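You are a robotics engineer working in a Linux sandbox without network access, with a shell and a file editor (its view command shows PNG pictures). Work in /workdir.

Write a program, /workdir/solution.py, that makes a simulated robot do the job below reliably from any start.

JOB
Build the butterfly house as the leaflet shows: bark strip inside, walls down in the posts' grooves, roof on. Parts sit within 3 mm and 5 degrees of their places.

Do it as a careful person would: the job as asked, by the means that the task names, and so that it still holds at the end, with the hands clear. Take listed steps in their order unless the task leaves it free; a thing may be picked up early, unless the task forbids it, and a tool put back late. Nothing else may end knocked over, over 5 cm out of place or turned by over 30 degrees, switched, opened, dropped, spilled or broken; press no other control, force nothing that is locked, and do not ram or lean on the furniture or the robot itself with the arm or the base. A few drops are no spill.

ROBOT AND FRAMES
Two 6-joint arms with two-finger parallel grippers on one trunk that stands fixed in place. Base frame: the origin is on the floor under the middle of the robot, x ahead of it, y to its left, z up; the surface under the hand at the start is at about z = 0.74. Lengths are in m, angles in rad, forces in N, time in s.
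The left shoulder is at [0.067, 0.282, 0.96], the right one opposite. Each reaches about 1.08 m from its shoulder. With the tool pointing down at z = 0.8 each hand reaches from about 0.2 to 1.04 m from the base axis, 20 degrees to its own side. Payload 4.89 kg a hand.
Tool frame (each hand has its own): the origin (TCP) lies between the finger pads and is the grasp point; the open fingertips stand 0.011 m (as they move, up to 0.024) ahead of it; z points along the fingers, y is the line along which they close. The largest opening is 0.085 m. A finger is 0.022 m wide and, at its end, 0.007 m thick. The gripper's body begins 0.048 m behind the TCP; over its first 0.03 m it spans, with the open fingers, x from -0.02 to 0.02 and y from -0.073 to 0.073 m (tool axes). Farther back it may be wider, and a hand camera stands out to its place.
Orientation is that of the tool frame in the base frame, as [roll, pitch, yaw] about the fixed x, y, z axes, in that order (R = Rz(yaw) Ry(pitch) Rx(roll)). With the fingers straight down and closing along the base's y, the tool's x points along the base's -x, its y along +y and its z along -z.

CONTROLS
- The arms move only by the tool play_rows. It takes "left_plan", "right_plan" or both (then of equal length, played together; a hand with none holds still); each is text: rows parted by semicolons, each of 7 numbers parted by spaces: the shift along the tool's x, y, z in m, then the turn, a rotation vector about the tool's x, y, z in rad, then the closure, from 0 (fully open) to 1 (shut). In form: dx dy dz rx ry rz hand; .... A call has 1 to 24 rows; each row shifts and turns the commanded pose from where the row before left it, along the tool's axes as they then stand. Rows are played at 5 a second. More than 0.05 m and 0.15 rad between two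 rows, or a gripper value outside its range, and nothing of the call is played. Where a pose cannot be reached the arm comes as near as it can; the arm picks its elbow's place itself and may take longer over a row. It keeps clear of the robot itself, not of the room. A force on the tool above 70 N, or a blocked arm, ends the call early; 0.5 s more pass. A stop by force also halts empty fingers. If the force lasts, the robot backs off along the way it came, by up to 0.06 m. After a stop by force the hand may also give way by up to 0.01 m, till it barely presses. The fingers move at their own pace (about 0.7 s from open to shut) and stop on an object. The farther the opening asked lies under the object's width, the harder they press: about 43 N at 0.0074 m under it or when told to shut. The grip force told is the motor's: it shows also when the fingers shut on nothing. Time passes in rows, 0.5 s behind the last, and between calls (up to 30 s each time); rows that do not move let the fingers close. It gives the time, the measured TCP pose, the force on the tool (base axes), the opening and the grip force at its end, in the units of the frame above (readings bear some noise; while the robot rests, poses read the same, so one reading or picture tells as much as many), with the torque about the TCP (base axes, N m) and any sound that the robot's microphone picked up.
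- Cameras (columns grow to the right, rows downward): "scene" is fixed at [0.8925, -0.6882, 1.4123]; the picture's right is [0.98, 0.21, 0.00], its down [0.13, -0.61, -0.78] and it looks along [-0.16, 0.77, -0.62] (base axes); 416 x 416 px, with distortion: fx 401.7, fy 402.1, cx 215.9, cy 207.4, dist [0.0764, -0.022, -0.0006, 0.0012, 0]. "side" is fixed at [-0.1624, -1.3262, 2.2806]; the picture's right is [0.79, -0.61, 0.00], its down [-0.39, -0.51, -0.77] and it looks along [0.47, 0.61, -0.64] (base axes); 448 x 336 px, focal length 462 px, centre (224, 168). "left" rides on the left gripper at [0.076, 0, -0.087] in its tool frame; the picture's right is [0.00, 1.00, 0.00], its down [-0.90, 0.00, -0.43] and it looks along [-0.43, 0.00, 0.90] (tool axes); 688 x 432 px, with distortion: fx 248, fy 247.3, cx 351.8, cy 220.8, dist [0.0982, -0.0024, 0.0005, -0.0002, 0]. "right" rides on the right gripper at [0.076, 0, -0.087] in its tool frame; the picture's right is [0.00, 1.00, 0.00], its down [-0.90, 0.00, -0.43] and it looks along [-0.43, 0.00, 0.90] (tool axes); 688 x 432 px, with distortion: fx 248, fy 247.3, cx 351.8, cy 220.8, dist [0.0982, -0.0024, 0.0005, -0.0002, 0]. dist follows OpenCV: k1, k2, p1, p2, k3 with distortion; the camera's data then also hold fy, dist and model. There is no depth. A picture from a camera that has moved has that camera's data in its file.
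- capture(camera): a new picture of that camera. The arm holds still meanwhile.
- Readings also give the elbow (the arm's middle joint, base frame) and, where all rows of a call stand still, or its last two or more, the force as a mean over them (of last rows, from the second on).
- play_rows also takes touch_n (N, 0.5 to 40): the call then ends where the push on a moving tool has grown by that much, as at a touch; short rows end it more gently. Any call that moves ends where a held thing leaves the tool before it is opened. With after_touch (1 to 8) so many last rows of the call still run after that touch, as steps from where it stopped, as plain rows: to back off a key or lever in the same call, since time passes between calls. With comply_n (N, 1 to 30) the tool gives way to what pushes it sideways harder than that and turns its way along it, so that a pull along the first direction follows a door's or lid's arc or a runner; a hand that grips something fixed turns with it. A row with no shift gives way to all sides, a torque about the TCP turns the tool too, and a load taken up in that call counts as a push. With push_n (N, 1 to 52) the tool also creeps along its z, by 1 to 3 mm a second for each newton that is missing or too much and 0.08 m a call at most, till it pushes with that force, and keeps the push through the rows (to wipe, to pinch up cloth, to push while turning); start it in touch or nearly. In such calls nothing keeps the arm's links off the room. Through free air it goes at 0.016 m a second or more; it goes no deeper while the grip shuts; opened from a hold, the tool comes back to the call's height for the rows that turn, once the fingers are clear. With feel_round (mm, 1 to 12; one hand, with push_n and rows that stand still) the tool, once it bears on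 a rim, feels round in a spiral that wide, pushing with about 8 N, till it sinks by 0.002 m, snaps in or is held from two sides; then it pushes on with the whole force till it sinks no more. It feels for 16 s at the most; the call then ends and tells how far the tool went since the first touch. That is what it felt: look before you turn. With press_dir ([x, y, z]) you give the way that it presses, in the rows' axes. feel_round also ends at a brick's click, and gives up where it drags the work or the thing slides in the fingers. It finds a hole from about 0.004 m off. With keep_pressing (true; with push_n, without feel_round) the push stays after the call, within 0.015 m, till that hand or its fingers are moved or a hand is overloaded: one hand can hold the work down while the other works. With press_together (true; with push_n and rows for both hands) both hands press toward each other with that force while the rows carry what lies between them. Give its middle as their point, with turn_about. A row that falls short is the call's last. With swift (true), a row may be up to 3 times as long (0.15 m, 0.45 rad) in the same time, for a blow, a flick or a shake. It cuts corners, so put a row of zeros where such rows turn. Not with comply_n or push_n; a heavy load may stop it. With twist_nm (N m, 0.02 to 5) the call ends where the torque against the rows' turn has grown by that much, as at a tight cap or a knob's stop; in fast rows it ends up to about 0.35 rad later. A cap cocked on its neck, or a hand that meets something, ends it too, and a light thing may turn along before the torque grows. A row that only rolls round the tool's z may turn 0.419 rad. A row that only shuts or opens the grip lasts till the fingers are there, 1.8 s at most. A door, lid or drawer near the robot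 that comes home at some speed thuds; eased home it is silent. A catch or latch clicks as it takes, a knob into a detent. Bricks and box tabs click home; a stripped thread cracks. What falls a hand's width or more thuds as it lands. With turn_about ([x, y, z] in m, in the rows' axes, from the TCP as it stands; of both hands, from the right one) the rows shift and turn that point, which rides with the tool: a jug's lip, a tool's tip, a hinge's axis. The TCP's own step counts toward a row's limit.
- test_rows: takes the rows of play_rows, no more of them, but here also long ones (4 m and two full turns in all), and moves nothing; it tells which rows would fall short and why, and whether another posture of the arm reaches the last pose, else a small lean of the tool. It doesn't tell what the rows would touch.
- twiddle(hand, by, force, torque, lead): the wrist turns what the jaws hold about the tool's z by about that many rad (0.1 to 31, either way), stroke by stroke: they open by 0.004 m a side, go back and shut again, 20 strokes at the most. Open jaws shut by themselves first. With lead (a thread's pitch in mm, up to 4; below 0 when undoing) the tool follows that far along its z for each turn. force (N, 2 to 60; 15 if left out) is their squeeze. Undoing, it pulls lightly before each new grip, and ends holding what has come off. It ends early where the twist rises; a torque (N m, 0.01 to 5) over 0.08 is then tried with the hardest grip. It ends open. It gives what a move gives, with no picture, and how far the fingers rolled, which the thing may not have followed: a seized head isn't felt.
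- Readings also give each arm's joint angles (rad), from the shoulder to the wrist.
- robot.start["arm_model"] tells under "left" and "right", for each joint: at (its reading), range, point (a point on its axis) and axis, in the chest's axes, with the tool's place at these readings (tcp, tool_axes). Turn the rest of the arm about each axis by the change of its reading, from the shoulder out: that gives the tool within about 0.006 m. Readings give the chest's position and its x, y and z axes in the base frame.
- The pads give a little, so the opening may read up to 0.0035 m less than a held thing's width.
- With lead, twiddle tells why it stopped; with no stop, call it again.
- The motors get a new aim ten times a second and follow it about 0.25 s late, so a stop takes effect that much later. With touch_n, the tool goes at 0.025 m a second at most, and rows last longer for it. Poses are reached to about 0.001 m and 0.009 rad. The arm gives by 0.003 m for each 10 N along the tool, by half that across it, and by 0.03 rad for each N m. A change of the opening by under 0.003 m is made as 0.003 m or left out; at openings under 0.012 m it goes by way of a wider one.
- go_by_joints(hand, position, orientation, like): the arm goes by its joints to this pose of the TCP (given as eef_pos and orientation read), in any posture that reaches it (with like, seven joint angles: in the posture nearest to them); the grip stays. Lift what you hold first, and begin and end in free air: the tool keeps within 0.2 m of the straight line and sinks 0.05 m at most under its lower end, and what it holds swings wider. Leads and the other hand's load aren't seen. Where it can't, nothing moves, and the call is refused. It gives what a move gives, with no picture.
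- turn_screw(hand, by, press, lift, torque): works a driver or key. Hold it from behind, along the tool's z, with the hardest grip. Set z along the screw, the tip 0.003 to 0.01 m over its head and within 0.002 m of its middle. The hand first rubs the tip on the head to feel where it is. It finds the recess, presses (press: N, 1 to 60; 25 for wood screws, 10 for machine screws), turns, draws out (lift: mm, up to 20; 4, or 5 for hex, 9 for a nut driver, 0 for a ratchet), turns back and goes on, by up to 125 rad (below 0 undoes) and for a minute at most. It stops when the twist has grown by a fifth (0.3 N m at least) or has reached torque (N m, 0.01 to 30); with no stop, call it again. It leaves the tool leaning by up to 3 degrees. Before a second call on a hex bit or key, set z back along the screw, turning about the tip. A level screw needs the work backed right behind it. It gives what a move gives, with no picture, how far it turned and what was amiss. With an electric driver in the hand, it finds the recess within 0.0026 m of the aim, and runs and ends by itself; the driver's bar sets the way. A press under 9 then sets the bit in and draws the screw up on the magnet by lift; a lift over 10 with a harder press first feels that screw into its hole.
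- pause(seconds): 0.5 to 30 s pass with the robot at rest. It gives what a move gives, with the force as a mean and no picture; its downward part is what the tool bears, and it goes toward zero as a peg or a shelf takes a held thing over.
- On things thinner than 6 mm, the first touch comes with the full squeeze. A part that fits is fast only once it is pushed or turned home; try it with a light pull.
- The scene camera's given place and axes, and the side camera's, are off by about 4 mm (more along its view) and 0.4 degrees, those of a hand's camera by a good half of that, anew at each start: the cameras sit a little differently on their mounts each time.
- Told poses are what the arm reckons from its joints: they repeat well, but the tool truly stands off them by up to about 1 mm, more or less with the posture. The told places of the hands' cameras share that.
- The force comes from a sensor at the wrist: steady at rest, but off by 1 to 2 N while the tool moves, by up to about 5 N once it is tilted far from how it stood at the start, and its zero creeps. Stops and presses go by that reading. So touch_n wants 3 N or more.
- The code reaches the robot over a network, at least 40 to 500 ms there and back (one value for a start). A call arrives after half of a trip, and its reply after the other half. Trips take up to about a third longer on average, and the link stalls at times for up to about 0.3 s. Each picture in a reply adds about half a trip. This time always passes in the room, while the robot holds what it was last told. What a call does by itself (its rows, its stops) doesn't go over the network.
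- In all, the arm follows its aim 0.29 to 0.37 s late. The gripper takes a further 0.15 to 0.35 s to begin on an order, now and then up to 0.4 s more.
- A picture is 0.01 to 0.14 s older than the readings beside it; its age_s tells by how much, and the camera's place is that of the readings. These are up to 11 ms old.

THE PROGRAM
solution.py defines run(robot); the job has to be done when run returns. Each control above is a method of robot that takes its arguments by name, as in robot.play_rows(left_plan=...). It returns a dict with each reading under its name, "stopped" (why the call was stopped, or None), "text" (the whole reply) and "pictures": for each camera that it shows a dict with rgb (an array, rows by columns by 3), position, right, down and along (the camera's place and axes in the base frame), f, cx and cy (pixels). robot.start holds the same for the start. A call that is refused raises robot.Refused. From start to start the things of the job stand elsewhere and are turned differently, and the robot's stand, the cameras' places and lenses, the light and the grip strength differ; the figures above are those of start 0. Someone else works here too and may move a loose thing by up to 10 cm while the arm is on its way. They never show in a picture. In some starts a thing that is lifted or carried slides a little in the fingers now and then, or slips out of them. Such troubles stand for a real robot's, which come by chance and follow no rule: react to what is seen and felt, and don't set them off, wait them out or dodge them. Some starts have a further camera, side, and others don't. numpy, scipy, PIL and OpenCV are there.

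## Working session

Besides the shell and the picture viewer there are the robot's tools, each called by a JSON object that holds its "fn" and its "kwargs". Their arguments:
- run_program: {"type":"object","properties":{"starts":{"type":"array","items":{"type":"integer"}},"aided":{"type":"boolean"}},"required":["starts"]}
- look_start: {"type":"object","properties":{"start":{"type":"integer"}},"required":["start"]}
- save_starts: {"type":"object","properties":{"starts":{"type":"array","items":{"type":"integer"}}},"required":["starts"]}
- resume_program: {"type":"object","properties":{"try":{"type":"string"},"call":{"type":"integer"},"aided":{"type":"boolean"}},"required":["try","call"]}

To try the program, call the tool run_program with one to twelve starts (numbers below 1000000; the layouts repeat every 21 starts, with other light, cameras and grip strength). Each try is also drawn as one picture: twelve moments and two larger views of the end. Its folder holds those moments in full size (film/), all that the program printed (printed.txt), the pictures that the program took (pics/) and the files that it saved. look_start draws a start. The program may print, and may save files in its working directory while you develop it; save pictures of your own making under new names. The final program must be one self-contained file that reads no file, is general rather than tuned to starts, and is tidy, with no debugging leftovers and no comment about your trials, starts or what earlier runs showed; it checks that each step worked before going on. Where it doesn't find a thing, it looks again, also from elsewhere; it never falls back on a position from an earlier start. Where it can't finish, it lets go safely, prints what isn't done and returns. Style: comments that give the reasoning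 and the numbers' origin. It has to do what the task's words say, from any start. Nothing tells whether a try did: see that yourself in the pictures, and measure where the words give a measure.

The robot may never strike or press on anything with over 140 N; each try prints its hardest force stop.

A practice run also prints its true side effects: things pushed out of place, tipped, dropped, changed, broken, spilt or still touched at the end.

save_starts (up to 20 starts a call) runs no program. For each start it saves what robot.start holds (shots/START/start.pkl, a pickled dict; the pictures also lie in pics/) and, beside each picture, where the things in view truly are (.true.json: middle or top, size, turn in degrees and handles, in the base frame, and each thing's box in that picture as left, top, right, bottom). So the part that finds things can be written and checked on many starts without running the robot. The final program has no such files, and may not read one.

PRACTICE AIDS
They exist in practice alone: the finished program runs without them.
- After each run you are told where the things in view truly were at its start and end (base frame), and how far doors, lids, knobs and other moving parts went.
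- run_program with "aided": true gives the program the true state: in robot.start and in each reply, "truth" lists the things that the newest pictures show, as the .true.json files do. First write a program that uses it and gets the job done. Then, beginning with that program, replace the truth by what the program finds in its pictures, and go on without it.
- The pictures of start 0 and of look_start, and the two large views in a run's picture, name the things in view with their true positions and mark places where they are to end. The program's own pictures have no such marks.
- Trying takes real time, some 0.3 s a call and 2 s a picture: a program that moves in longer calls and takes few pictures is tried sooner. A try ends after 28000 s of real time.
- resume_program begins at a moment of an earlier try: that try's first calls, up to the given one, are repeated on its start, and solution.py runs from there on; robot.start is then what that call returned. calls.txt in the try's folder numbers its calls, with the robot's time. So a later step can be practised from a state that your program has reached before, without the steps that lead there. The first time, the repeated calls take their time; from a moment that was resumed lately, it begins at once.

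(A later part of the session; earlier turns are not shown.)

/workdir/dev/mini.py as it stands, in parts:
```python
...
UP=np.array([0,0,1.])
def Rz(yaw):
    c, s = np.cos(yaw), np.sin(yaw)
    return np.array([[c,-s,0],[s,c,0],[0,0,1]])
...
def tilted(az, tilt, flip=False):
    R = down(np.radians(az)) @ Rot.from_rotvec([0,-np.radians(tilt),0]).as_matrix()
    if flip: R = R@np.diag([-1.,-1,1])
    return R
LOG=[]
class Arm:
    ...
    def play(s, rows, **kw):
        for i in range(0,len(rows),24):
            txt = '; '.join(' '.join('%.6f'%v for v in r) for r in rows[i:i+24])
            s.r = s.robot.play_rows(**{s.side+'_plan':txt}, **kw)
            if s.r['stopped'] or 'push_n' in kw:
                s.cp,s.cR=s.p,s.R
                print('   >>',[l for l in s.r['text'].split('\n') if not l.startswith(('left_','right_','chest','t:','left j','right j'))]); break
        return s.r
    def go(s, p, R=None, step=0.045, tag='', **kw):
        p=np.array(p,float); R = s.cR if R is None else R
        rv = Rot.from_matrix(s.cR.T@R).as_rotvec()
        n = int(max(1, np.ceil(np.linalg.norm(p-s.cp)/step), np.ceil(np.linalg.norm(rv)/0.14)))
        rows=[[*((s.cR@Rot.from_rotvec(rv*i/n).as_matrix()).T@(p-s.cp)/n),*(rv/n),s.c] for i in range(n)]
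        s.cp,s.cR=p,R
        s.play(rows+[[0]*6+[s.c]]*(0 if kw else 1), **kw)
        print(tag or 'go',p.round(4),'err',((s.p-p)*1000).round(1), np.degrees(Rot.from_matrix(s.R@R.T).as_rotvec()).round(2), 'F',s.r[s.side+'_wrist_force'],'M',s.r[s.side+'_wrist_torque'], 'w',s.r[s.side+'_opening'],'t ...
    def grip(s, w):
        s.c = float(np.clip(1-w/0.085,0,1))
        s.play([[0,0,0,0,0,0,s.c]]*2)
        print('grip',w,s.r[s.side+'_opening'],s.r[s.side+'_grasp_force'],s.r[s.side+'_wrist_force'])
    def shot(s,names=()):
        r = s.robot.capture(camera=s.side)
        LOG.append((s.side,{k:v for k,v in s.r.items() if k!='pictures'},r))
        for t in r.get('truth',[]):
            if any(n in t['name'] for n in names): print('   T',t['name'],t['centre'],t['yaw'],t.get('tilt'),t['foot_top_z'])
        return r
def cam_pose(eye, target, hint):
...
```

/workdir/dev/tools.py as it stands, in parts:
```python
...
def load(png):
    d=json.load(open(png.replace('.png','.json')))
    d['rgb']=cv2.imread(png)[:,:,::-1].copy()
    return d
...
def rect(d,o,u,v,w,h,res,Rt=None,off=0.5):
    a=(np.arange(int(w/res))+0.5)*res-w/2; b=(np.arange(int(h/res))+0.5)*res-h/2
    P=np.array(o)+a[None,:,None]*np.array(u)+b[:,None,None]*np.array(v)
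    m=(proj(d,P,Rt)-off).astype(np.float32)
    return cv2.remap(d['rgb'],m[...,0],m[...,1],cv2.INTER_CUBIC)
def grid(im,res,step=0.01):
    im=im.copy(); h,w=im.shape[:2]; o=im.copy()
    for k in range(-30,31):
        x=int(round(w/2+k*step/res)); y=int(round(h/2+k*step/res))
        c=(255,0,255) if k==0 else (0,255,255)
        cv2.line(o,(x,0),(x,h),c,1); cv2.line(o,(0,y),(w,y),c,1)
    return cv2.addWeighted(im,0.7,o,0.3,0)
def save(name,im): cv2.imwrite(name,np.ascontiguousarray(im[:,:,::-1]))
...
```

{"fn": "run_program", "kwargs": {"starts": [3], "aided": true}}

```text
start 3: the program ran to its end; ended at 126 s after 90 calls; force stops 0; side effects: none; picture: runs/010_start3/film.png
truly, at the start (base frame, m): cedar floor board middle [0.719, 0.004, 0.75], turned -5.0 degrees; grooved post middle [0.897, 0.355, 0.822], turned 93.0 degrees; grooved post middle [0.9, 0.3, 0.822], turned -177.0 degrees; grooved post middle [0.902, 0.245, 0.822], turned 93.0 degrees; grooved post middle [0.905, 0.19, 0.822], turned 3.0 degrees; bark strip middle [0.922, 0.044, 0.792], turned -134.0 degrees; yellow wall panel middle [0.797, -0.28, 0.807], turned -83.0 degrees; green wall panel middle [0.81, -0.399, 0.807], turned -83.0 degrees; green wall panel middle [0.906, -0.268, 0.807], turned -83.0 degrees; blue wall panel middle [0.92, -0.387, 0.807], turned -83.0 degrees; red roof middle [0.737, 0.203, 0.778], turned 14.0 degrees; post holder middle [0.902, 0.24, 0.755], turned -87.0 degrees
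truly, at the end (base frame, m): cedar floor board middle [0.719, 0.004, 0.75], turned -5.0 degrees; grooved post middle [0.897, 0.355, 0.822], turned 93.0 degrees; grooved post middle [0.9, 0.3, 0.822], turned -177.0 degrees; grooved post middle [0.902, 0.245, 0.822], turned 93.0 degrees; grooved post middle [0.905, 0.19, 0.822], turned 3.0 degrees; bark strip middle [0.922, 0.044, 0.792], turned -134.0 degrees; yellow wall panel middle [0.797, -0.28, 0.807], turned -83.0 degrees; green wall panel middle [0.81, -0.399, 0.807], turned -83.0 degrees; green wall panel middle [0.906, -0.268, 0.807], turned -83.0 degrees; blue wall panel middle [0.92, -0.387, 0.807], turned -83.0 degrees; red roof middle [0.737, 0.203, 0.778], turned 14.0 degrees; post holder middle [0.902, 0.24, 0.755], turned -87.0 degrees; wall holder middle [0.858, -0.333, 0.755], turned -83.0 degrees
r [ 0.1  1.1 -0.3] [ 0.15 -0.05 -0.21] F [-0.4, 2.5, 1.2] M [-0.35, 0.05, -0.09] w 0.0851 t 99.8
go [ 0.7007 -0.099   0.9884] err [-0.2  0.9  0.1] [0.08 0.24 0.15] F [0.1, 1.4, 1.2] M [-0.19, 0.12, -0.02] w 0.0851 t 101.1
go [ 0.7008 -0.0997  0.9909] err [ 0.6  0.5 -0.2] [0.26 0.15 0.2 ] F [0.1, 2.2, 1.7] M [-0.3, 0.14, -0.05] w 0.0851 t 102.5
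go [ 0.6989 -0.0992  0.9908] err [-0.2  0.4  0.1] [0.17 0.02 0.12] F [0.2, 1.6, 0.7] M [-0.2, 0.1, -0.02] w 0.0851 t 103.8
go [ 0.7001 -0.0986  0.9899] err [-0.1  0.9  0.1] [-0.08  0.08 -0.19] F [0.3, 1.5, 1.0] M [-0.2, 0.13, -0.01] w 0.0851 t 105.2
go [ 0.7008 -0.0986  0.9907] err [-0.4  0.6  0.2] [-0.19 -0.05 -0.14] F [0.5, 1.2, 2.0] M [-0.22, 0.2, 0.0] w 0.0851 t 106.6
go [ 0.7017 -0.1004  0.9887] err [0.2 0.9 0.5] [-0.3   0.07  0.17] F [-0.1, 1.4, 1.6] M [-0.22, 0.09, -0.02] w 0.0851 t 107.9
go [ 0.6988 -0.0995  0.9912] err [-0.1  1.  -0.1] [-0.24  0.1   0.16] F [-0.2, 1.6, 1.6] M [-0.23, 0.11, -0.03] w 0.0851 t 109.3
go [ 0.7    -0.0987  0.9889] err [-0.4  0.5 -0.4] [ 0.07  0.17 -0.07] F [0.2, 1.5, 1.5] M [-0.26, 0.14, 0.0] w 0.0851 t 110.7
go [ 0.6983 -0.0989  0.9913] err [-0.1  1.2  0.4] [-0.07  0.2  -0.17] F [0.1, 1.8, 1.5] M [-0.24, 0.14, -0.04] w 0.0851 t 112.1
go [ 0.6994 -0.0997  0.9901] err [-0.5  0.5 -0. ] [0.04 0.2  0.06] F [0.6, 1.3, 1.4] M [-0.19, 0.18, 0.02] w 0.0851 t 113.5
go [ 0.7002 -0.1005  0.9905] err [ 0.3  0.6 -0.2] [-0.1   0.34  0.07] F [0.0, 1.7, 1.3] M [-0.25, 0.1, -0.02] w 0.0851 t 114.8
go [ 0.7002 -0.0996  0.9904] err [-0.3  0.4  0.1] [ 0.29 -0.09 -0.12] F [0.5, 1.1, 1.5] M [-0.18, 0.13, 0.01] w 0.0851 t 116.2
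go [ 0.6997 -0.0986  0.9883] err [ 0.2  0.7 -0.1] [-0.14  0.31  0.18] F [0.3, 1.4, 1.4] M [-0.2, 0.14, 0.01] w 0.0851 t 117.6
go [ 0.698  -0.1001  0.9887] err [ 0.4  0.9 -0.4] [ 0.05 -0.05  0.03] F [0.4, 1.6, 1.3] M [-0.25, 0.15, -0.02] w 0.0851 t 118.9
go [ 0.7004 -0.0999  0.9913] err [-0.1  1.4 -0. ] [0.09 0.08 0.02] F [-0.1, 1.5, 1.2] M [-0.21, 0.06, -0.06] w 0.0851 t 120.3
go [ 0.6998 -0.0989  0.99  ] err [-0.2  0.9  0.2] [0.08 0.05 0.  ] F [-0.3, 1.6, 1.6] M [-0.24, 0.07, -0.05] w 0.0851 t 121.7
go [ 0.6986 -0.1019  0.9897] err [-0.5  1.   0.6] [-0.16  0.17 -0.08] F [-0.2, 1.6, 1.7] M [-0.25, 0.1, -0.06] w 0.0851 t 123.0
go [ 0.7009 -0.1001  0.992 ] err [-0.3  0.5  0.2] [-0.15 -0.25  0.15] F [-0.4, 1.6, 1.2] M [-0.21, 0.05, -0.04] w 0.0851 t 124.4
go [ 0.6986 -0.1012  0.9897] err [-0.5  0.3 -0.1] [-0.12 -0.01  0.06] F [-0.2, 1.9, 1.9] M [-0.28, 0.11, -0.06] w 0.0851 t 125.8
```

```bash
cd /workdir; cat > tmp/lat.py <<'EOF'
import pickle,glob,numpy as np,cv2
from scipy.spatial.transform import Rotation as Rot
d=sorted(glob.glob('runs/*'))[-1]
o=pickle.load(open(d+'/log.pkl','rb'))
P=np.array([x[2] for x in o])*1000; C=np.array([x[0] for x in o])*1000
R0=o[0][1]
W=np.array([Rot.from_matrix(x[3]@R0.T).as_rotvec() for x in o])*1000
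WC=np.array([Rot.from_matrix(x[1]@R0.T).as_rotvec() for x in o])*1000
print((P-C).mean(0),(P-C).std(0),(W-WC).mean(0),(W-WC).std(0))
def plot(A,s):
    im=np.full((400,400,3),255,np.uint8); A=A-A.mean(0)
    for a in A: cv2.circle(im,(int(200+a[0]*s),int(200-a[1]*s)),3,(0,0,0),-1)
    cv2.rectangle(im,(0,0),(399,399),(0,0,255)); return im
cv2.imwrite('tmp/a.png',np.vstack([np.hstack([plot(P[:,[0,1]],65),plot(P[:,[0,2]],65),plot(P[:,[1,2]],65)]),np.hstack([plot(W[:,[0,1]],9),plot(W[:,[0,2]],9),plot(W[:,[1,2]],9)])]))
EOF
python3 tmp/lat.py
```

```text
[-0.1368414   0.64459538 -0.11086374] [0.30257087 0.32605389 0.29312077] [-0.63010745  0.27902086  0.5677514 ] [2.53804733 2.5102035  2.22558523]
```

View /workdir/tmp/a.png

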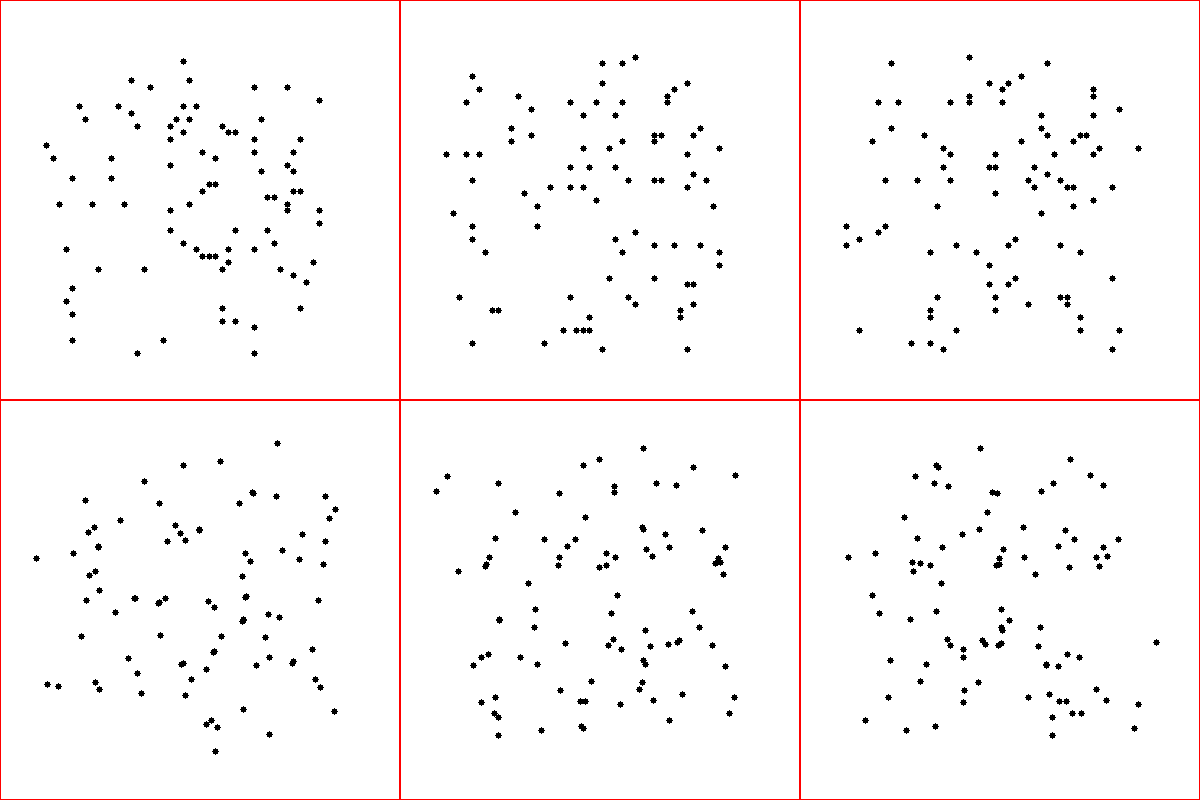

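```bash
cd /workdir; cat >> tmp/lat.py <<'EOF'
dP=np.diff(P,axis=0); dW=np.diff(W,axis=0)
def best(D,lo,hi,step):
    g=np.arange(-hi,hi,step); K=np.stack(np.meshgrid(g,g,np.arange(0,hi,step)),-1).reshape(-1,3)
    n=np.linalg.norm(K,axis=1); K=K[(n>lo)&(n<hi)]
    s=np.concatenate([np.abs(np.exp(2j*np.pi*(K[i:i+20000]@D.T)).mean(1)) for i in range(0,len(K),20000)])
    for _ in range(4):
        i=s.argmax(); print(K[i].round(3),'period',round(1/np.linalg.norm(K[i]),3),'coh',s[i].round(2),'tool',(R0.T@K[i]).round(3)); s[np.linalg.norm(K-K[i],axis=1)<lo]=0; s[np.linalg.norm(K+K[i],axis=1)<lo]=0
print('P');best(P,0.5,1.6,0.04);print('dP');best(dP,0.5,1.6,0.04);print('W');best(W,0.06,0.2,0.005);print('dW');best(dW,0.06,0.2,0.005)
E=P-C; print(np.corrcoef(np.c_[E,W-WC].T).round(2)); print([np.corrcoef(E[1:,i],E[:-1,i])[0,1].round(2) for i in range(3)])
print(np.abs(E-E.mean(0)).max(0),np.abs((E-E.mean(0))@R0).max(0))
EOF
python3 tmp/lat.py
```

```text
[-0.1368414   0.64459538 -0.11086374] [0.30257087 0.32605389 0.29312077] [-0.63010745  0.27902086  0.5677514 ] [2.53804733 2.5102035  2.22558523]
P
[ 1.44 -0.44  0.08] period 0.663 coh 0.31 tool [-0.863 -1.198  0.306]
[ 0.32 -0.72  0.24] period 1.214 coh 0.3 tool [ 0.051 -0.773 -0.28 ]
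[ 0.56 -0.28  0.36] period 1.385 coh 0.29 tool [-0.411 -0.557 -0.207]
[ 0.4  -0.88  1.2 ] period 0.649 coh 0.28 tool [-0.315 -0.956 -1.167]
dP
[ 0.12 -0.64  0.24] period 1.441 coh 0.39 tool [ 0.156 -0.591 -0.328]
[ 0.4  -1.12  0.6 ] period 0.751 coh 0.34 tool [ 0.059 -1.147 -0.675]
[0.16 0.36 0.96] period 0.964 coh 0.32 tool [-0.703  0.193 -0.739]
[0.8  0.68 0.  ] period 0.952 coh 0.32 tool [-0.956  0.085  0.426]
W
[0.09  0.08  0.115] period 6.006 coh 0.42 tool [-0.156  0.012 -0.056]
[-0.005  0.     0.11 ] period 9.082 coh 0.34 tool [-0.041  0.002 -0.102]
[-0.15  0.01  0.12] period 5.199 coh 0.31 tool [ 0.057  0.095 -0.157]
[0.115 0.015 0.06 ] period 7.658 coh 0.31 tool [-0.118 -0.055 -0.013]
dW
[-0.085 -0.075  0.   ] period 8.822 coh 0.69 tool [ 0.103 -0.011 -0.046]
[-0.075  0.085  0.   ] period 8.822 coh 0.66 tool [ 0.01   0.113 -0.005]
[0.    0.    0.115] period 8.696 coh 0.63 tool [-0.047 -0.001 -0.105]
[0.01 0.16 0.  ] period 6.238 coh 0.57 tool [-0.093  0.124  0.041]
[[ 1.    0.1   0.1   0.11  0.23 -0.16]
 [ 0.1   1.    0.28 -0.03  0.16 -0.13]
 [ 0.1   0.28  1.   -0.19  0.14 -0.1 ]
 [ 0.11 -0.03 -0.19  1.    0.02 -0.11]
 [ 0.23  0.16  0.14  0.02  1.   -0.01]
 [-0.16 -0.13 -0.1  -0.11 -0.01  1.  ]]
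[np.float64(0.07), np.float64(0.23), np.float64(0.34)]
[0.76090323 0.79476315 0.70922474] [0.82815594 0.66693261 0.63522178]
```

```bash
cd /workdir; cat dev/mini.py > solution.py; cat >> solution.py <<'EOF'
def run(robot):
    L=Arm(robot,'left'); A=Arm(robot,'right')
    c=np.array([0.72,0.12,1.05])
    L.go(c,tilted(0,0))
    p,R=cam_pose(c+[0,-0.33,0.09],c+[0,0,0.09],(0,0,1))
    A.go([0.66,-0.3,1.1]); A.go(p+[0,-0.1,0],R); A.go(p,R); A.shot()
    L.go(c,tilted(90,0)); A.shot()
    L.grip(0.04); A.shot()
    L.grip(0.012); A.shot()
    L.go(c,tilted(-90,0)); A.shot()
    L.go(c,tilted(0,0)); A.shot()
    L.go([0.72,0.3,1.0],tilted(0,-20))
    for w in (0.085,0.04,0.024,0.012,0.006): L.grip(w); L.shot()
    pickle.dump(LOG,open('log.pkl','wb'))
EOF
```

```text
(no output)
```

{"fn": "run_program", "kwargs": {"starts": [8], "aided": true}}

```text
start 8: the program ran to its end; ended at 40 s after 26 calls; force stops 0; side effects: none; picture: runs/011_start8/film.png
truly, at the start (base frame, m): cedar floor board middle [0.769, -0.032, 0.75], turned 77.0 degrees; grooved post middle [0.915, 0.354, 0.822], turned 106.0 degrees; grooved post middle [0.93, 0.301, 0.822], turned -164.0 degrees; grooved post middle [0.945, 0.248, 0.822], turned 106.0 degrees; grooved post middle [0.96, 0.195, 0.822], turned 16.0 degrees; bark strip middle [0.839, 0.141, 0.792], turned -143.0 degrees; yellow wall panel middle [0.692, -0.246, 0.807], turned -85.0 degrees; green wall panel middle [0.703, -0.365, 0.807], turned -85.0 degrees; green wall panel middle [0.802, -0.236, 0.807], turned -85.0 degrees; blue wall panel middle [0.812, -0.356, 0.807], turned -85.0 degrees; red roof middle [0.738, 0.299, 0.778], turned -107.0 degrees; wall holder middle [0.752, -0.301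, 0.755], turned -85.0 degrees; leaflet middle [1.096, -0.173, 0.873], turned -84.0 degrees
truly, at the end (base frame, m): cedar floor board middle [0.769, -0.032, 0.75], turned 77.0 degrees; grooved post middle [0.915, 0.354, 0.822], turned 106.0 degrees; grooved post middle [0.93, 0.301, 0.822], turned -164.0 degrees; grooved post middle [0.945, 0.248, 0.822], turned 106.0 degrees; grooved post middle [0.96, 0.195, 0.822], turned 16.0 degrees; bark strip middle [0.839, 0.141, 0.792], turned -143.0 degrees; yellow wall panel middle [0.692, -0.246, 0.807], turned -85.0 degrees; green wall panel middle [0.703, -0.365, 0.807], turned -85.0 degrees; green wall panel middle [0.802, -0.236, 0.807], turned -85.0 degrees; blue wall panel middle [0.812, -0.356, 0.807], turned -85.0 degrees; red roof middle [0.738, 0.299, 0.778], turned -107.0 degrees; post holder middle [0.946, 0.243, 0.755], turned -74.0 degrees
go [0.72 0.12 1.05] err [ 0.2  0.2 -0.3] [-0.03  0.   -0.09] F [0.8, 0.7, 1.2] M [-0.1, 0.12, -0.02] w 0.0851 t 2.2
go [ 0.66 -0.3   1.1 ] err [0.5 0.3 0. ] [0. 0. 0.] F [-0.2, 0.4, -0.5] M [-0.05, -0.02, -0.02] w 0.0851 t 3.9
go [ 0.72   -0.1987  1.1711] err [ 0.4 -0.3  0.2] [ 0.11 -0.09 -0.08] F [-2.0, 0.0, -1.6] M [0.26, -0.12, -0.31] w 0.0851 t 7.8
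go [ 0.72   -0.0987  1.1711] err [0.3 0.  0.4] [0.05 0.01 0.01] F [-1.6, -0.3, -1.6] M [0.27, -0.08, -0.25] w 0.0851 t 9.4
go [0.72 0.12 1.05] err [ 0.3  0.1 -0.2] [-0.   -0.03 -0.01] F [0.8, -0.5, 0.7] M [0.08, 0.12, 0.0] w 0.0851 t 13.2
grip 0.04 0.04 0.0 [1.1, -0.3, 0.4]
grip 0.012 0.012 0.0 [0.9, -0.3, 0.2]
go [0.72 0.12 1.05] err [0.3 0.1 0.1] [-0.11  0.21 -0.1 ] F [1.3, -0.3, 0.5] M [0.04, 0.17, 0.0] w 0.012 t 23.4
go [0.72 0.12 1.05] err [ 0.5  0.  -0.2] [-0.09 -0.17  0.02] F [1.0, -0.2, 0.3] M [0.04, 0.14, -0.01] w 0.012 t 27.1
go [0.72 0.3  1.  ] err [ 0.1  0.6 -0.5] [-0.09 -0.12  0.07] F [1.5, -0.1, 0.1] M [0.04, 0.19, -0.03] w 0.012 t 29.6
grip 0.085 0.0851 0.0 [1.4, 0.0, 0.4]
grip 0.04 0.0403 0.0 [1.7, 0.2, 0.3]
grip 0.024 0.0243 0.1 [1.6, -0.3, 0.4]
grip 0.012 0.0125 0.0 [1.3, 0.1, 0.3]
grip 0.006 0.0067 0.0 [1.3, -0.1, 0.2]
```

```bash
cd /workdir; python3 -c "
import sys; sys.path.insert(0,'dev')
from tools import *
d=sorted(glob.glob('runs/*'))[-1]
fs=sorted(f for f in glob.glob(d+'/pics/*right.png') if '000' not in f)
a=[]
for f in fs:
    im=rect(load(f),[0.72,0.12,1.15],[1,0,0],[0,0,-1],0.24,0.32,0.0005)
    im=(255*(im/255.)**0.5).astype(np.uint8)
    a.append(grid(im,0.0005,0.02))
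save('tmp/a.png',np.vstack([np.hstack(a[i:i+3]) for i in (0,3)]))
"
```

```text
(no output)
```

View /workdir/tmp/a.png

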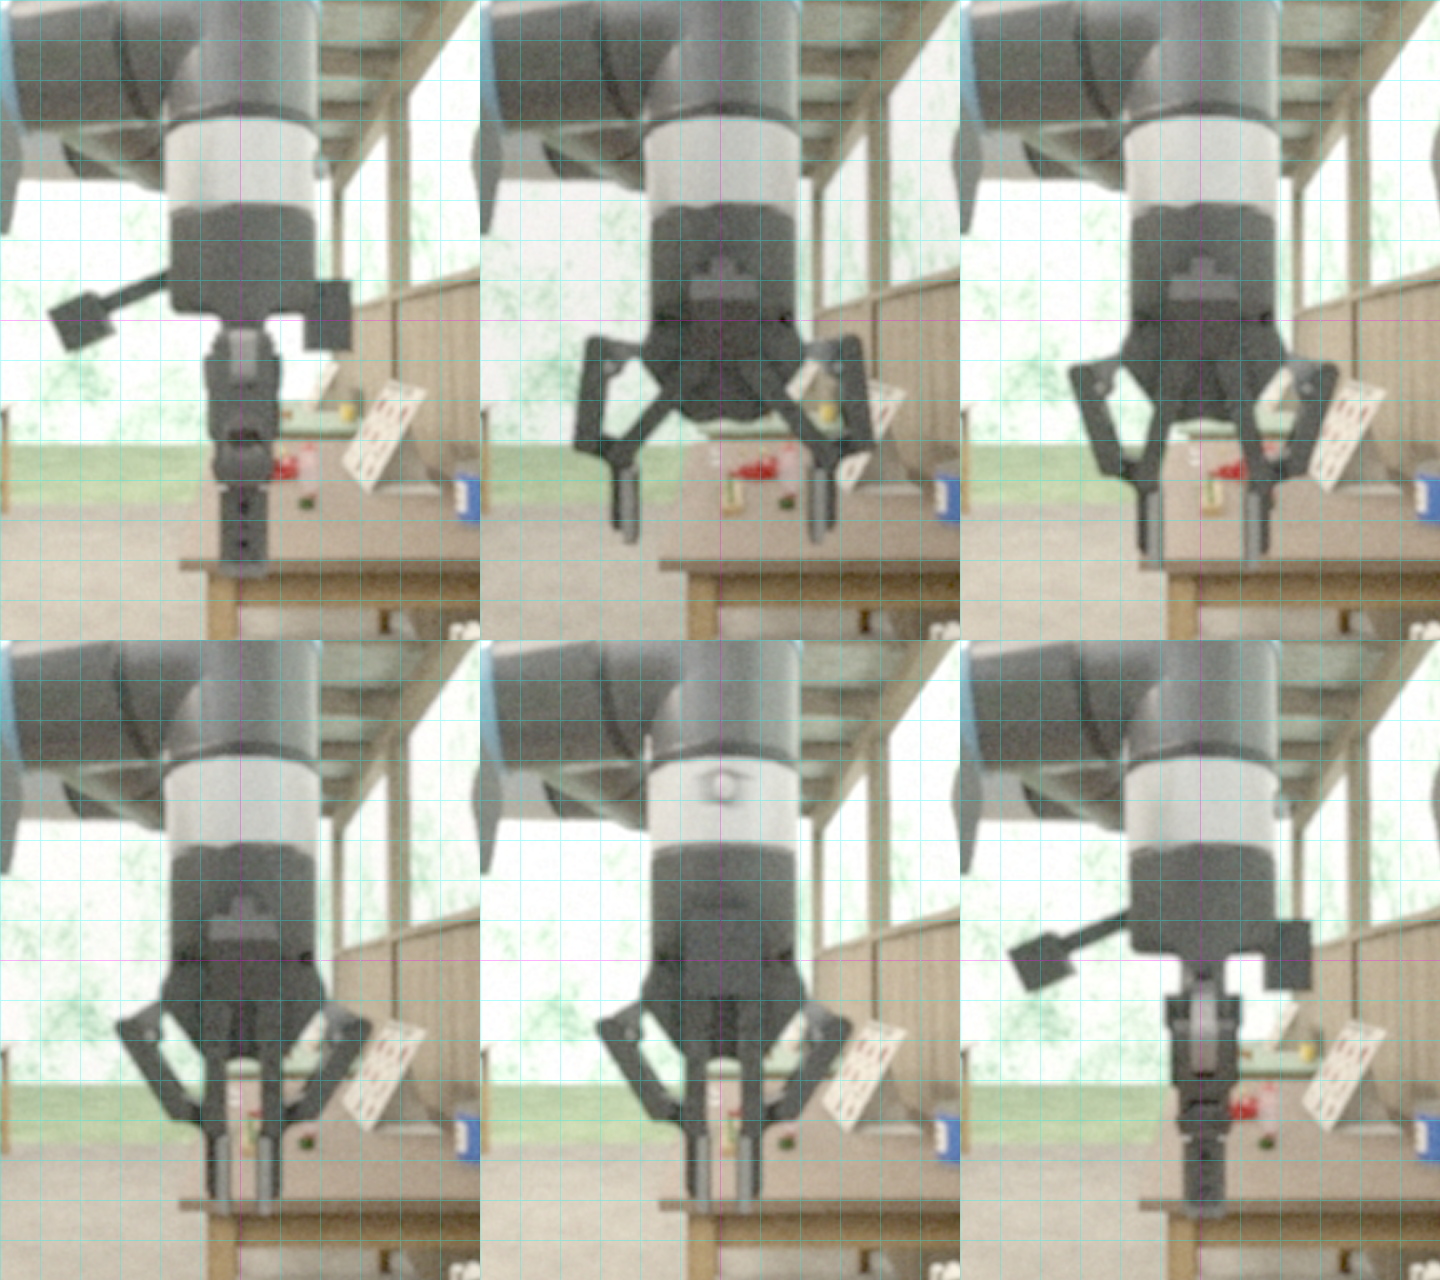

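```bash
cd /workdir; cat >> dev/mini.py <<'EOF'
def path(A,poses,**kw):
    rows=[]
    for p,R in poses:
        rows.append([*(A.cR.T@(p-A.cp)),*Rot.from_matrix(A.cR.T@R).as_rotvec(),A.c]); A.cp,A.cR=p,R
    A.play(rows,**kw)
    s=A.side; print('   path err',((A.p-poses[-1][0])*1000).round(1),A.r[s+'_wrist_force'],A.r[s+'_wrist_torque'],A.r['t'])
EOF
cat dev/mini.py > solution.py; cat >> solution.py <<'EOF'
def run(robot):
    L=Arm(robot,'left')
    by=-13.3
    for d in ([0,0],[1.5,0],[-1.5,-1.5],[1.5,1.5],[-1.5,1.5],[0,-1.5]):
        r=L.shot(['floor']); T=[t for t in r['truth'] if 'floor' in t['name']][0]; print([t for t in r['truth'] if 'post' in t['name'] and t['centre'][1]<0.1])
        B=np.array([*T['centre'][:2],0.76]); by=T['yaw']-90.2
        Rb=Rz(np.radians(by)); R=tilted(by,30)
        s=np.array([-1,-1,0.]); 
        K=B+Rb@(s*(0.045+0.0075)+[d[0]/1000,d[1]/1000,0]); tcp=Rb@(-s*0.0075)+UP*0.122
        def pose(out,z,a):
            Q=Rot.from_rotvec(np.cross(UP,Rb@s)*np.radians(a)).as_matrix()
            return K+Rb@s*out/1000+UP*z/1000+Q@tcp, Q@R
        L.go(*pose(-3,3,8),tag='--- %s'%d)
        path(L,[pose(-3,1,8),pose(-3,-1,8),pose(-1.5,-1.2,8),pose(0,-1.4,8),pose(1,-1.6,8),pose(2,-2,8),pose(2,-3,8),pose(2,-4,8)],touch_n=8)
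        r=L.shot(['floor']); print([t for t in r['truth'] if 'post' in t['name'] and t['centre'][1]<0.1])
        path(L,[pose(2+0.5*k/4,-4-k,8-2*k) for k in range(1,5)]+[pose(2.5,-12,0),pose(2.5,-18,0)],touch_n=8)
        r=L.shot(['floor']); print([t for t in r['truth'] if 'post' in t['name'] and t['centre'][1]<0.1])
        L.go(L.p+UP*0.02,R)
    A=Arm(robot,'right')
    L.go(L.p-UP*0.022,R,touch_n=8); L.grip(0.04); L.go(L.p-R[:,2]*0.05)
    P=np.array([0.738,0.299,0.819]); R=tilted(-17,0)
    L.go([0.7,0.1,0.98],R); L.go(P+UP*0.1,R); L.shot(); L.go(P); L.shot(); L.grip(0); L.shot(); L.go(P+UP*0.1); L.shot(['roof'])
    c=np.array([0.7,0.1,1.15]); L.go(c+[0,0.1,0]); 
    p,R2=cam_pose(c+[0,-0.24,-0.075],c+[0,0,-0.075],(0,0,1))
    A.go([0.66,-0.3,1.1]); A.go(p+[0,-0.1,0],R2); A.go(p,R2)
    L.go(c,tilted(0,0)); A.shot(['roof'])
    L.go(c,tilted(-90,50)); A.shot(['roof'])
    pickle.dump(LOG,open('log.pkl','wb'))
EOF
```

```text
(no output)
```

{"fn": "resume_program", "kwargs": {"try": "runs/008_start8", "call": 34, "aided": true}}

```text
start 8: the program ran to its end; ended at 121 s after 62 calls; force stops 0; side effects: house roof is still touched; picture: runs/012_start8/film.png
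truly, at the start (base frame, m): cedar floor board middle [0.769, -0.032, 0.75], turned 77.0 degrees; grooved post middle [0.915, 0.354, 0.822], turned 106.0 degrees; grooved post middle [0.93, 0.301, 0.822], turned -164.0 degrees; grooved post middle [0.945, 0.248, 0.822], turned 106.0 degrees; grooved post middle [0.96, 0.195, 0.822], turned 16.0 degrees; bark strip middle [0.839, 0.141, 0.792], turned -143.0 degrees; yellow wall panel middle [0.692, -0.246, 0.807], turned -85.0 degrees; green wall panel middle [0.703, -0.365, 0.807], turned -85.0 degrees; green wall panel middle [0.802, -0.236, 0.807], turned -85.0 degrees; blue wall panel middle [0.812, -0.356, 0.807], turned -85.0 degrees; red roof middle [0.738, 0.299, 0.778], turned -107.0 degrees; wall holder middle [0.752, -0.301, 0.755], turned -85.0 degrees; leaflet middle [1.096, -0.173, 0.873], turned -84.0 degrees
truly, at the end (base frame, m): cedar floor board middle [0.757, -0.039, 0.75], turned 76.0 degrees; grooved post middle [0.915, 0.354, 0.822], turned 106.0 degrees; grooved post middle [0.93, 0.301, 0.822], turned -164.0 degrees; grooved post middle [0.945, 0.248, 0.822], turned 106.0 degrees; grooved post middle [0.703, -0.072, 0.812], turned -13.0 degrees; bark strip middle [0.758, -0.039, 0.797], turned -104.0 degrees; yellow wall panel middle [0.692, -0.246, 0.807], turned -85.0 degrees; green wall panel middle [0.703, -0.365, 0.807], turned -85.0 degrees; green wall panel middle [0.802, -0.236, 0.807], turned -85.0 degrees; blue wall panel middle [0.812, -0.356, 0.807], turned -85.0 degrees; red roof middle [0.703, 0.072, 1.126], turned -179.0 degrees; wall holder middle [0.752, -0.301, 0.755], turned -85.0 degrees
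 86.7
   T cedar floor board [0.759, -0.037, 0.75] 76.0 0 [0.74, 0.76]
[{'name': 'grooved post', 'centre': [0.692, -0.079, 0.827], 'size': [0.024, 0.024, 0.135], 'yaw': -15.0, 'tilt': 12, 'foot_top_z': [0.758, 0.897]}]
   >> ["stopped in row 6 (left hand): the force on the tool changed by as much as was asked; the commanded pose now lies on the row's line, as far along as the tool got"]
   path err [ 0.5 -0.6 16.5] [2.3, -1.2, 1.4] [0.19, 0.39, 0.07] 89.0
   T cedar floor board [0.757, -0.039, 0.75] 76.0 0 [0.74, 0.76]
[{'name': 'grooved post', 'centre': [0.703, -0.073, 0.827], 'size': [0.024, 0.024, 0.135], 'yaw': -14.0, 'tilt': 1, 'foot_top_z': [0.759, 0.894]}]
go [ 0.7014 -0.0735  0.9005] err [0.1 0.5 0.3] [-0.24  0.39 -0.  ] F [1.7, -0.8, 1.2] M [0.12, 0.32, 0.07] w 0.024 t 90.5
go [ 0.7015 -0.073   0.8788] err [0.2 0.2 1.8] [-0.15  0.13 -0.03] F [2.3, -1.2, 6.5] M [0.38, 0.44, 0.14] w 0.024 t 92.3
grip 0.04 0.04 0.1 [2.9, -1.6, 3.0]
go [ 0.6775 -0.0665  0.9219] err [-0.2  0.5  0.3] [-0.65  0.38 -0.  ] F [2.6, -2.2, 2.4] M [0.33, 0.48, 0.13] w 0.04 t 95.4
go [0.7  0.1  0.98] err [ 0.4  0.7 -0.9] [-0.26  0.26  0.12] F [0.9, -1.0, 0.7] M [0.13, 0.13, -0.01] w 0.04 t 97.3
go [0.738 0.299 0.919] err [-0.2  0.6 -2.1] [-0.24  0.31  0.01] F [0.7, 0.2, 1.0] M [-0.02, 0.1, 0.0] w 0.04 t 99.4
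go [0.738 0.299 0.819] err [-1.2  0.2 -2.2] [-0.22  0.37  0.01] F [0.6, -0.7, 0.8] M [0.11, 0.07, 0.01] w 0.04 t 101.3
grip 0 0.0237 43.1 [1.0, -0.4, 1.2]
go [0.738 0.299 0.919] err [ 0.3  0.4 -1.9] [-0.24  0.31  0.01] F [0.8, 0.4, -1.7] M [-0.06, 0.13, -0.02] w 0.0237 t 105.2
   T red roof [0.739, 0.299, 0.879] -107.0 0 [0.84, 0.917]
go [0.7  0.2  1.15] err [ 2.2  2.  -1.9] [-0.22  0.37  0.01] F [1.4, 0.6, -0.5] M [-0.07, 0.2, -0.01] w 0.0237 t 107.7
go [ 0.66 -0.3   1.1 ] err [ 0.   0.1 -0.3] [0. 0. 0.] F [-0.2, 0.3, -0.3] M [-0.04, -0.02, -0.02] w 0.0851 t 109.4
go [ 0.7    -0.1287  1.1061] err [-0.2  0.3  0.1] [ 0.11  0.04 -0.1 ] F [-1.5, 0.2, -1.3] M [0.21, -0.08, -0.25] w 0.0851 t 113.2
go [ 0.7    -0.0287  1.1061] err [-0.3 -0.1  0.1] [ 0.05  0.04 -0.1 ] F [-1.5, 0.0, -1.3] M [0.22, -0.09, -0.25] w 0.0851 t 114.9
go [0.7  0.1  1.15] err [ 2.4  2.  -1.1] [-0.09  0.34  0.09] F [1.6, 0.9, -0.9] M [-0.13, 0.24, -0.01] w 0.0237 t 116.6
   T red roof [0.704, 0.102, 1.111] -90.0 0 [1.072, 1.149]
go [0.7  0.1  1.15] err [ 2.9  2.4 -0.6] [-0.19  0.46  0.32] F [4.0, -3.3, -1.1] M [0.45, 0.44, -0.41] w 0.0237 t 120.5
   T red roof [0.703, 0.072, 1.126] -179.0 50 [1.045, 1.206]
```

```bash
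cd /workdir; cat $(ls -d runs/* | tail -1)/printed.txt | sed -e "s/'name': 'grooved post', //; s/'size': \[0.024, 0.024, 0.135\], //; s/the force on the tool changed.*//; s/cedar floor board//" | cut -c1-130 | head -75
```

```text
   T  [0.769, -0.032, 0.75] 77.0 0 [0.74, 0.76]
[{'centre': [0.716, -0.066, 0.83], 'yaw': -13.0, 'tilt': 0, 'foot_top_z': [0.762, 0.897]}]
--- [0, 0] [ 0.698  -0.076   0.8847] err [-0.3  0.  -0.6] [-0.09 -0.06 -0.04] F [2.6, -1.5, 2.1] M [0.17, 0.5, 0.17] w 0.024 t 42.
   path err [-0.2 -0.4 -0.3] [2.3, -2.2, 3.5] [0.23, 0.46, 0.22] 45.0
   T  [0.767, -0.034, 0.75] 77.0 0 [0.74, 0.76]
[{'centre': [0.702, -0.074, 0.824], 'yaw': -14.0, 'tilt': 11, 'foot_top_z': [0.754, 0.894]}]
   path err [-0.4 -0.1  2.8] [1.1, -1.2, 9.0] [0.23, 0.5, 0.13] 47.6
   T  [0.767, -0.034, 0.75] 77.0 0 [0.74, 0.76]
[{'centre': [0.713, -0.067, 0.812], 'yaw': -13.0, 'tilt': 0, 'foot_top_z': [0.745, 0.88]}]
go [ 0.7115 -0.0675  0.8868] err [ 0.   0.4 -1.2] [ 0.2  -0.36  0.09] F [1.6, -2.0, 1.9] M [0.29, 0.35, 0.16] w 0.024 t 49.1
   T  [0.767, -0.034, 0.75] 77.0 0 [0.74, 0.76]
[{'centre': [0.713, -0.067, 0.831], 'yaw': -13.0, 'tilt': 0, 'foot_top_z': [0.764, 0.899]}]
--- [1.5, 0] [ 0.6975 -0.0784  0.8847] err [-0.3 -0.  -0.4] [-0.   -0.08 -0.14] F [2.4, -1.5, 1.9] M [0.18, 0.44, 0.15] w 0.024 t 
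   path err [ 0.1  0.4 -0.5] [2.6, -2.6, 2.7] [0.31, 0.55, 0.26] 53.3
   T  [0.766, -0.035, 0.75] 77.0 0 [0.74, 0.76]
[{'centre': [0.702, -0.076, 0.824], 'yaw': -14.0, 'tilt': 11, 'foot_top_z': [0.754, 0.893]}]
   path err [0.  0.3 3.2] [0.1, -1.1, 9.5] [0.3, 0.35, 0.13] 55.8
   T  [0.766, -0.035, 0.75] 77.0 0 [0.74, 0.76]
[{'centre': [0.712, -0.069, 0.813], 'yaw': -13.0, 'tilt': 0, 'foot_top_z': [0.745, 0.88]}]
go [ 0.7114 -0.0694  0.8872] err [ 0.  -0.2 -1.1] [-0.08 -0.   -0.06] F [2.1, -1.6, 1.7] M [0.22, 0.4, 0.1] w 0.024 t 57.4
   T  [0.766, -0.035, 0.75] 77.0 0 [0.74, 0.76]
[{'centre': [0.712, -0.069, 0.832], 'yaw': -14.0, 'tilt': 0, 'foot_top_z': [0.764, 0.9]}]
--- [-1.5, -1.5] [ 0.6932 -0.0801  0.8847] err [ 0.   0.5 -0.7] [-0.   -0.08 -0.26] F [2.0, -1.7, 2.4] M [0.19, 0.43, 0.18] w 0.02
   path err [ 0.6  0.2 -1.5] [1.9, -1.9, 1.9] [0.24, 0.31, 0.21] 61.6
   T  [0.763, -0.037, 0.75] 77.0 0 [0.74, 0.76]
[{'centre': [0.698, -0.078, 0.823], 'yaw': -14.0, 'tilt': 11, 'foot_top_z': [0.754, 0.893]}]
   path err [0.2 0.5 2.8] [0.7, -0.7, 9.3] [0.14, 0.38, 0.12] 64.1
   T  [0.762, -0.037, 0.75] 77.0 0 [0.74, 0.76]
[{'centre': [0.708, -0.071, 0.813], 'yaw': -14.0, 'tilt': 0, 'foot_top_z': [0.745, 0.88]}]
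go [ 0.7073 -0.071   0.8868] err [ 0.3 -0.1 -0.9] [ 0.25 -0.14 -0.14] F [2.2, -1.9, 2.2] M [0.27, 0.43, 0.13] w 0.024 t 65.7
   T  [0.762, -0.037, 0.75] 77.0 0 [0.74, 0.76]
[{'centre': [0.709, -0.07, 0.831], 'yaw': -14.0, 'tilt': 1, 'foot_top_z': [0.764, 0.899]}]
--- [1.5, 1.5] [ 0.6928 -0.0799  0.8847] err [ 0.8 -0.1 -0.9] [0.14 0.05 0.21] F [2.3, -1.8, 2.4] M [0.2, 0.49, 0.18] w 0.024 t 67
   path err [ 0.9  0.1 -0.6] [1.7, -1.5, 2.4] [0.16, 0.34, 0.16] 69.8
   T  [0.762, -0.037, 0.75] 77.0 0 [0.74, 0.76]
[{'centre': [0.698, -0.077, 0.824], 'yaw': -14.0, 'tilt': 11, 'foot_top_z': [0.754, 0.893]}]
   >> ["stopped in row 6 (left hand): 
   path err [0.4 0.1 3.1] [1.4, -1.5, 3.8] [0.14, 0.4, 0.11] 72.5
   T  [0.762, -0.037, 0.75] 77.0 0 [0.74, 0.76]
[{'centre': [0.708, -0.071, 0.813], 'yaw': -13.0, 'tilt': 1, 'foot_top_z': [0.745, 0.88]}]
go [ 0.7071 -0.0712  0.8871] err [ 0.5  0.1 -0.2] [0.33 0.19 0.03] F [1.8, -1.3, 1.0] M [0.18, 0.32, 0.09] w 0.024 t 74.0
   T  [0.762, -0.037, 0.75] 77.0 0 [0.74, 0.76]
[{'centre': [0.708, -0.071, 0.833], 'yaw': -13.0, 'tilt': 1, 'foot_top_z': [0.765, 0.901]}]
--- [-1.5, 1.5] [ 0.6899 -0.0792  0.8847] err [-0.2  0.1  0.2] [-0.   -0.08 -0.14] F [3.0, -1.2, 2.4] M [0.14, 0.57, 0.13] w 0.024
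   path err [0.9 0.2 2.6] [3.7, -0.9, 8.5] [0.22, 0.34, 0.12] 78.2
   T  [0.761, -0.037, 0.75] 76.0 0 [0.74, 0.76]
[{'centre': [0.695, -0.076, 0.827], 'yaw': -14.0, 'tilt': 11, 'foot_top_z': [0.758, 0.897]}]
   >> ["stopped in row 6 (left hand): 
   path err [0.2 0.5 2.8] [3.5, -1.7, 4.2] [0.2, 0.6, 0.09] 80.9
   T  [0.759, -0.037, 0.75] 76.0 0 [0.74, 0.76]
[{'centre': [0.705, -0.07, 0.813], 'yaw': -14.0, 'tilt': 1, 'foot_top_z': [0.745, 0.88]}]
go [ 0.704  -0.0701  0.8868] err [ 0.   0.1 -0.3] [-0.03  0.22 -0.11] F [1.8, -1.3, 1.6] M [0.18, 0.35, 0.08] w 0.024 t 82.5
   T  [0.759, -0.037, 0.75] 76.0 0 [0.74, 0.76]
[{'centre': [0.705, -0.07, 0.832], 'yaw': -14.0, 'tilt': 1, 'foot_top_z': [0.765, 0.9]}]
--- [0, -1.5] [ 0.6869 -0.0812  0.8847] err [ 0.4 -0.1  0.4] [0.08 0.01 0.2 ] F [2.2, -2.1, 2.0] M [0.24, 0.44, 0.22] w 0.024 t 84
   path err [0.7 0.  2.8] [2.8, -1.2, 8.7] [0.4, 0.4, 0.24] 86.7
   T  [0.759, -0.037, 0.75] 76.0 0 [0.74, 0.76]
[{'centre': [0.692, -0.079, 0.827], 'yaw': -15.0, 'tilt': 12, 'foot_top_z': [0.758, 0.897]}]
   >> ["stopped in row 6 (left hand): 
   path err [ 0.5 -0.6 16.5] [2.3, -1.2, 1.4] [0.19, 0.39, 0.07] 89.0
   T  [0.757, -0.039, 0.75] 76.0 0 [0.74, 0.76]
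[{'centre': [0.703, -0.073, 0.827], 'yaw': -14.0, 'tilt': 1, 'foot_top_z': [0.759, 0.894]}]
go [ 0.7014 -0.0735  0.9005] err [0.1 0.5 0.3] [-0.24  0.39 -0.  ] F [1.7, -0.8, 1.2] M [0.12, 0.32, 0.07] w 0.024 t 90.5
go [ 0.7015 -0.073   0.8788] err [0.2 0.2 1.8] [-0.15  0.13 -0.03] F [2.3, -1.2, 6.5] M [0.38, 0.44, 0.14] w 0.024 t 92.3
grip 0.04 0.04 0.1 [2.9, -1.6, 3.0]
go [ 0.6775 -0.0665  0.9219] err [-0.2  0.5  0.3] [-0.65  0.38 -0.  ] F [2.6, -2.2, 2.4] M [0.33, 0.48, 0.13] w 0.04 t 95.4
go [0.7  0.1  0.98] err [ 0.4  0.7 -0.9] [-0.26  0.26  0.12] F [0.9, -1.0, 0.7] M [0.13, 0.13, -0.01] w 0.04 t 97.3
go [0.738 0.299 0.919] err [-0.2  0.6 -2.1] [-0.24  0.31  0.01] F [0.7, 0.2, 1.0] M [-0.02, 0.1, 0.0] w 0.04 t 99.4
go [0.738 0.299 0.819] err [-1.2  0.2 -2.2] [-0.22  0.37  0.01] F [0.6, -0.7, 0.8] M [0.11, 0.07, 0.01] w 0.04 t 101.3
grip 0 0.0237 43.1 [1.0, -0.4, 1.2]
go [0.738 0.299 0.919] err [ 0.3  0.4 -1.9] [-0.24  0.31  0.01] F [0.8, 0.4, -1.7] M [-0.06, 0.13, -0.02] w 0.0237 t 105.2
   T red roof [0.739, 0.299, 0.879] -107.0 0 [0.84, 0.917]
go [0.7  0.2  1.15] err [ 2.2  2.  -1.9] [-0.22  0.37  0.01] F [1.4, 0.6, -0.5] M [-0.07, 0.2, -0.01] w 0.0237 t 107.7
go [ 0.66 -0.3   1.1 ] err [ 0.   0.1 -0.3] [0. 0. 0.] F [-0.2, 0.3, -0.3] M [-0.04, -0.02, -0.02] w 0.0851 t 109.4
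go [ 0.7    -0.1287  1.1061] err [-0.2  0.3  0.1] [ 0.11  0.04 -0.1 ] F [-1.5, 0.2, -1.3] M [0.21, -0.08, -0.25] w 0.0851 t 113.2
```

```bash
cd /workdir; python3 -c "
import sys; sys.path.insert(0,'dev')
from tools import *
d='runs/012_start8'
fs=sorted(f for f in glob.glob(d+'/pics/*right.png') if '000' not in f)
ls=sorted(f for f in glob.glob(d+'/pics/*left.png') if '000' not in f)
g=lambda im:(255*(im/255.)**0.5).astype(np.uint8)
a=grid(g(rect(load(fs[0]),[0.704,0.102-0.032,1.09],[1,0,0],[0,0,-1],0.172,0.108,0.00025)),0.00025,0.01)
t=np.radians(50); n=np.array([0,np.sin(t),np.cos(t)]); v=np.array([0,np.cos(t),-np.sin(t)])
b=grid(g(rect(load(fs[1]),np.array([0.703,0.072,1.126])-n*0.0385,[1,0,0],v,0.172,0.108,0.00025)),0.00025,0.01)
save('tmp/a.png',np.vstack([np.hstack([g(load(f)['rgb']) for f in fs]),np.hstack([a,b]),np.hstack([load(f)['rgb'] for f in (ls[-3],ls[-1])])]))
"
```

```text
Traceback (most recent call last):
  File "<string>", line 11, in <module>
    save('tmp/a.png',np.vstack([np.hstack([g(load(f)['rgb']) for f in fs]),np.hstack([a,b]),np.hstack([load(f)['rgb'] for f in (ls[-3],ls[-1])])]))
                     ~~~~~~~~~^^^^^^^^^^^^^^^^^^^^^^^^^^^^^^^^^^^^^^^^^^^^^^^^^^^^^^^^^^^^^^^^^^^^^^^^^^^^^^^^^^^^^^^^^^^^^^^^^^^^^^^^^^^^^^^^^^^^
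ValueError: all the input array dimensions except for the concatenation axis must match exactly, but along dimension 1, the array at index 0 has size 1376 and the array at index 1 has size 1374
```

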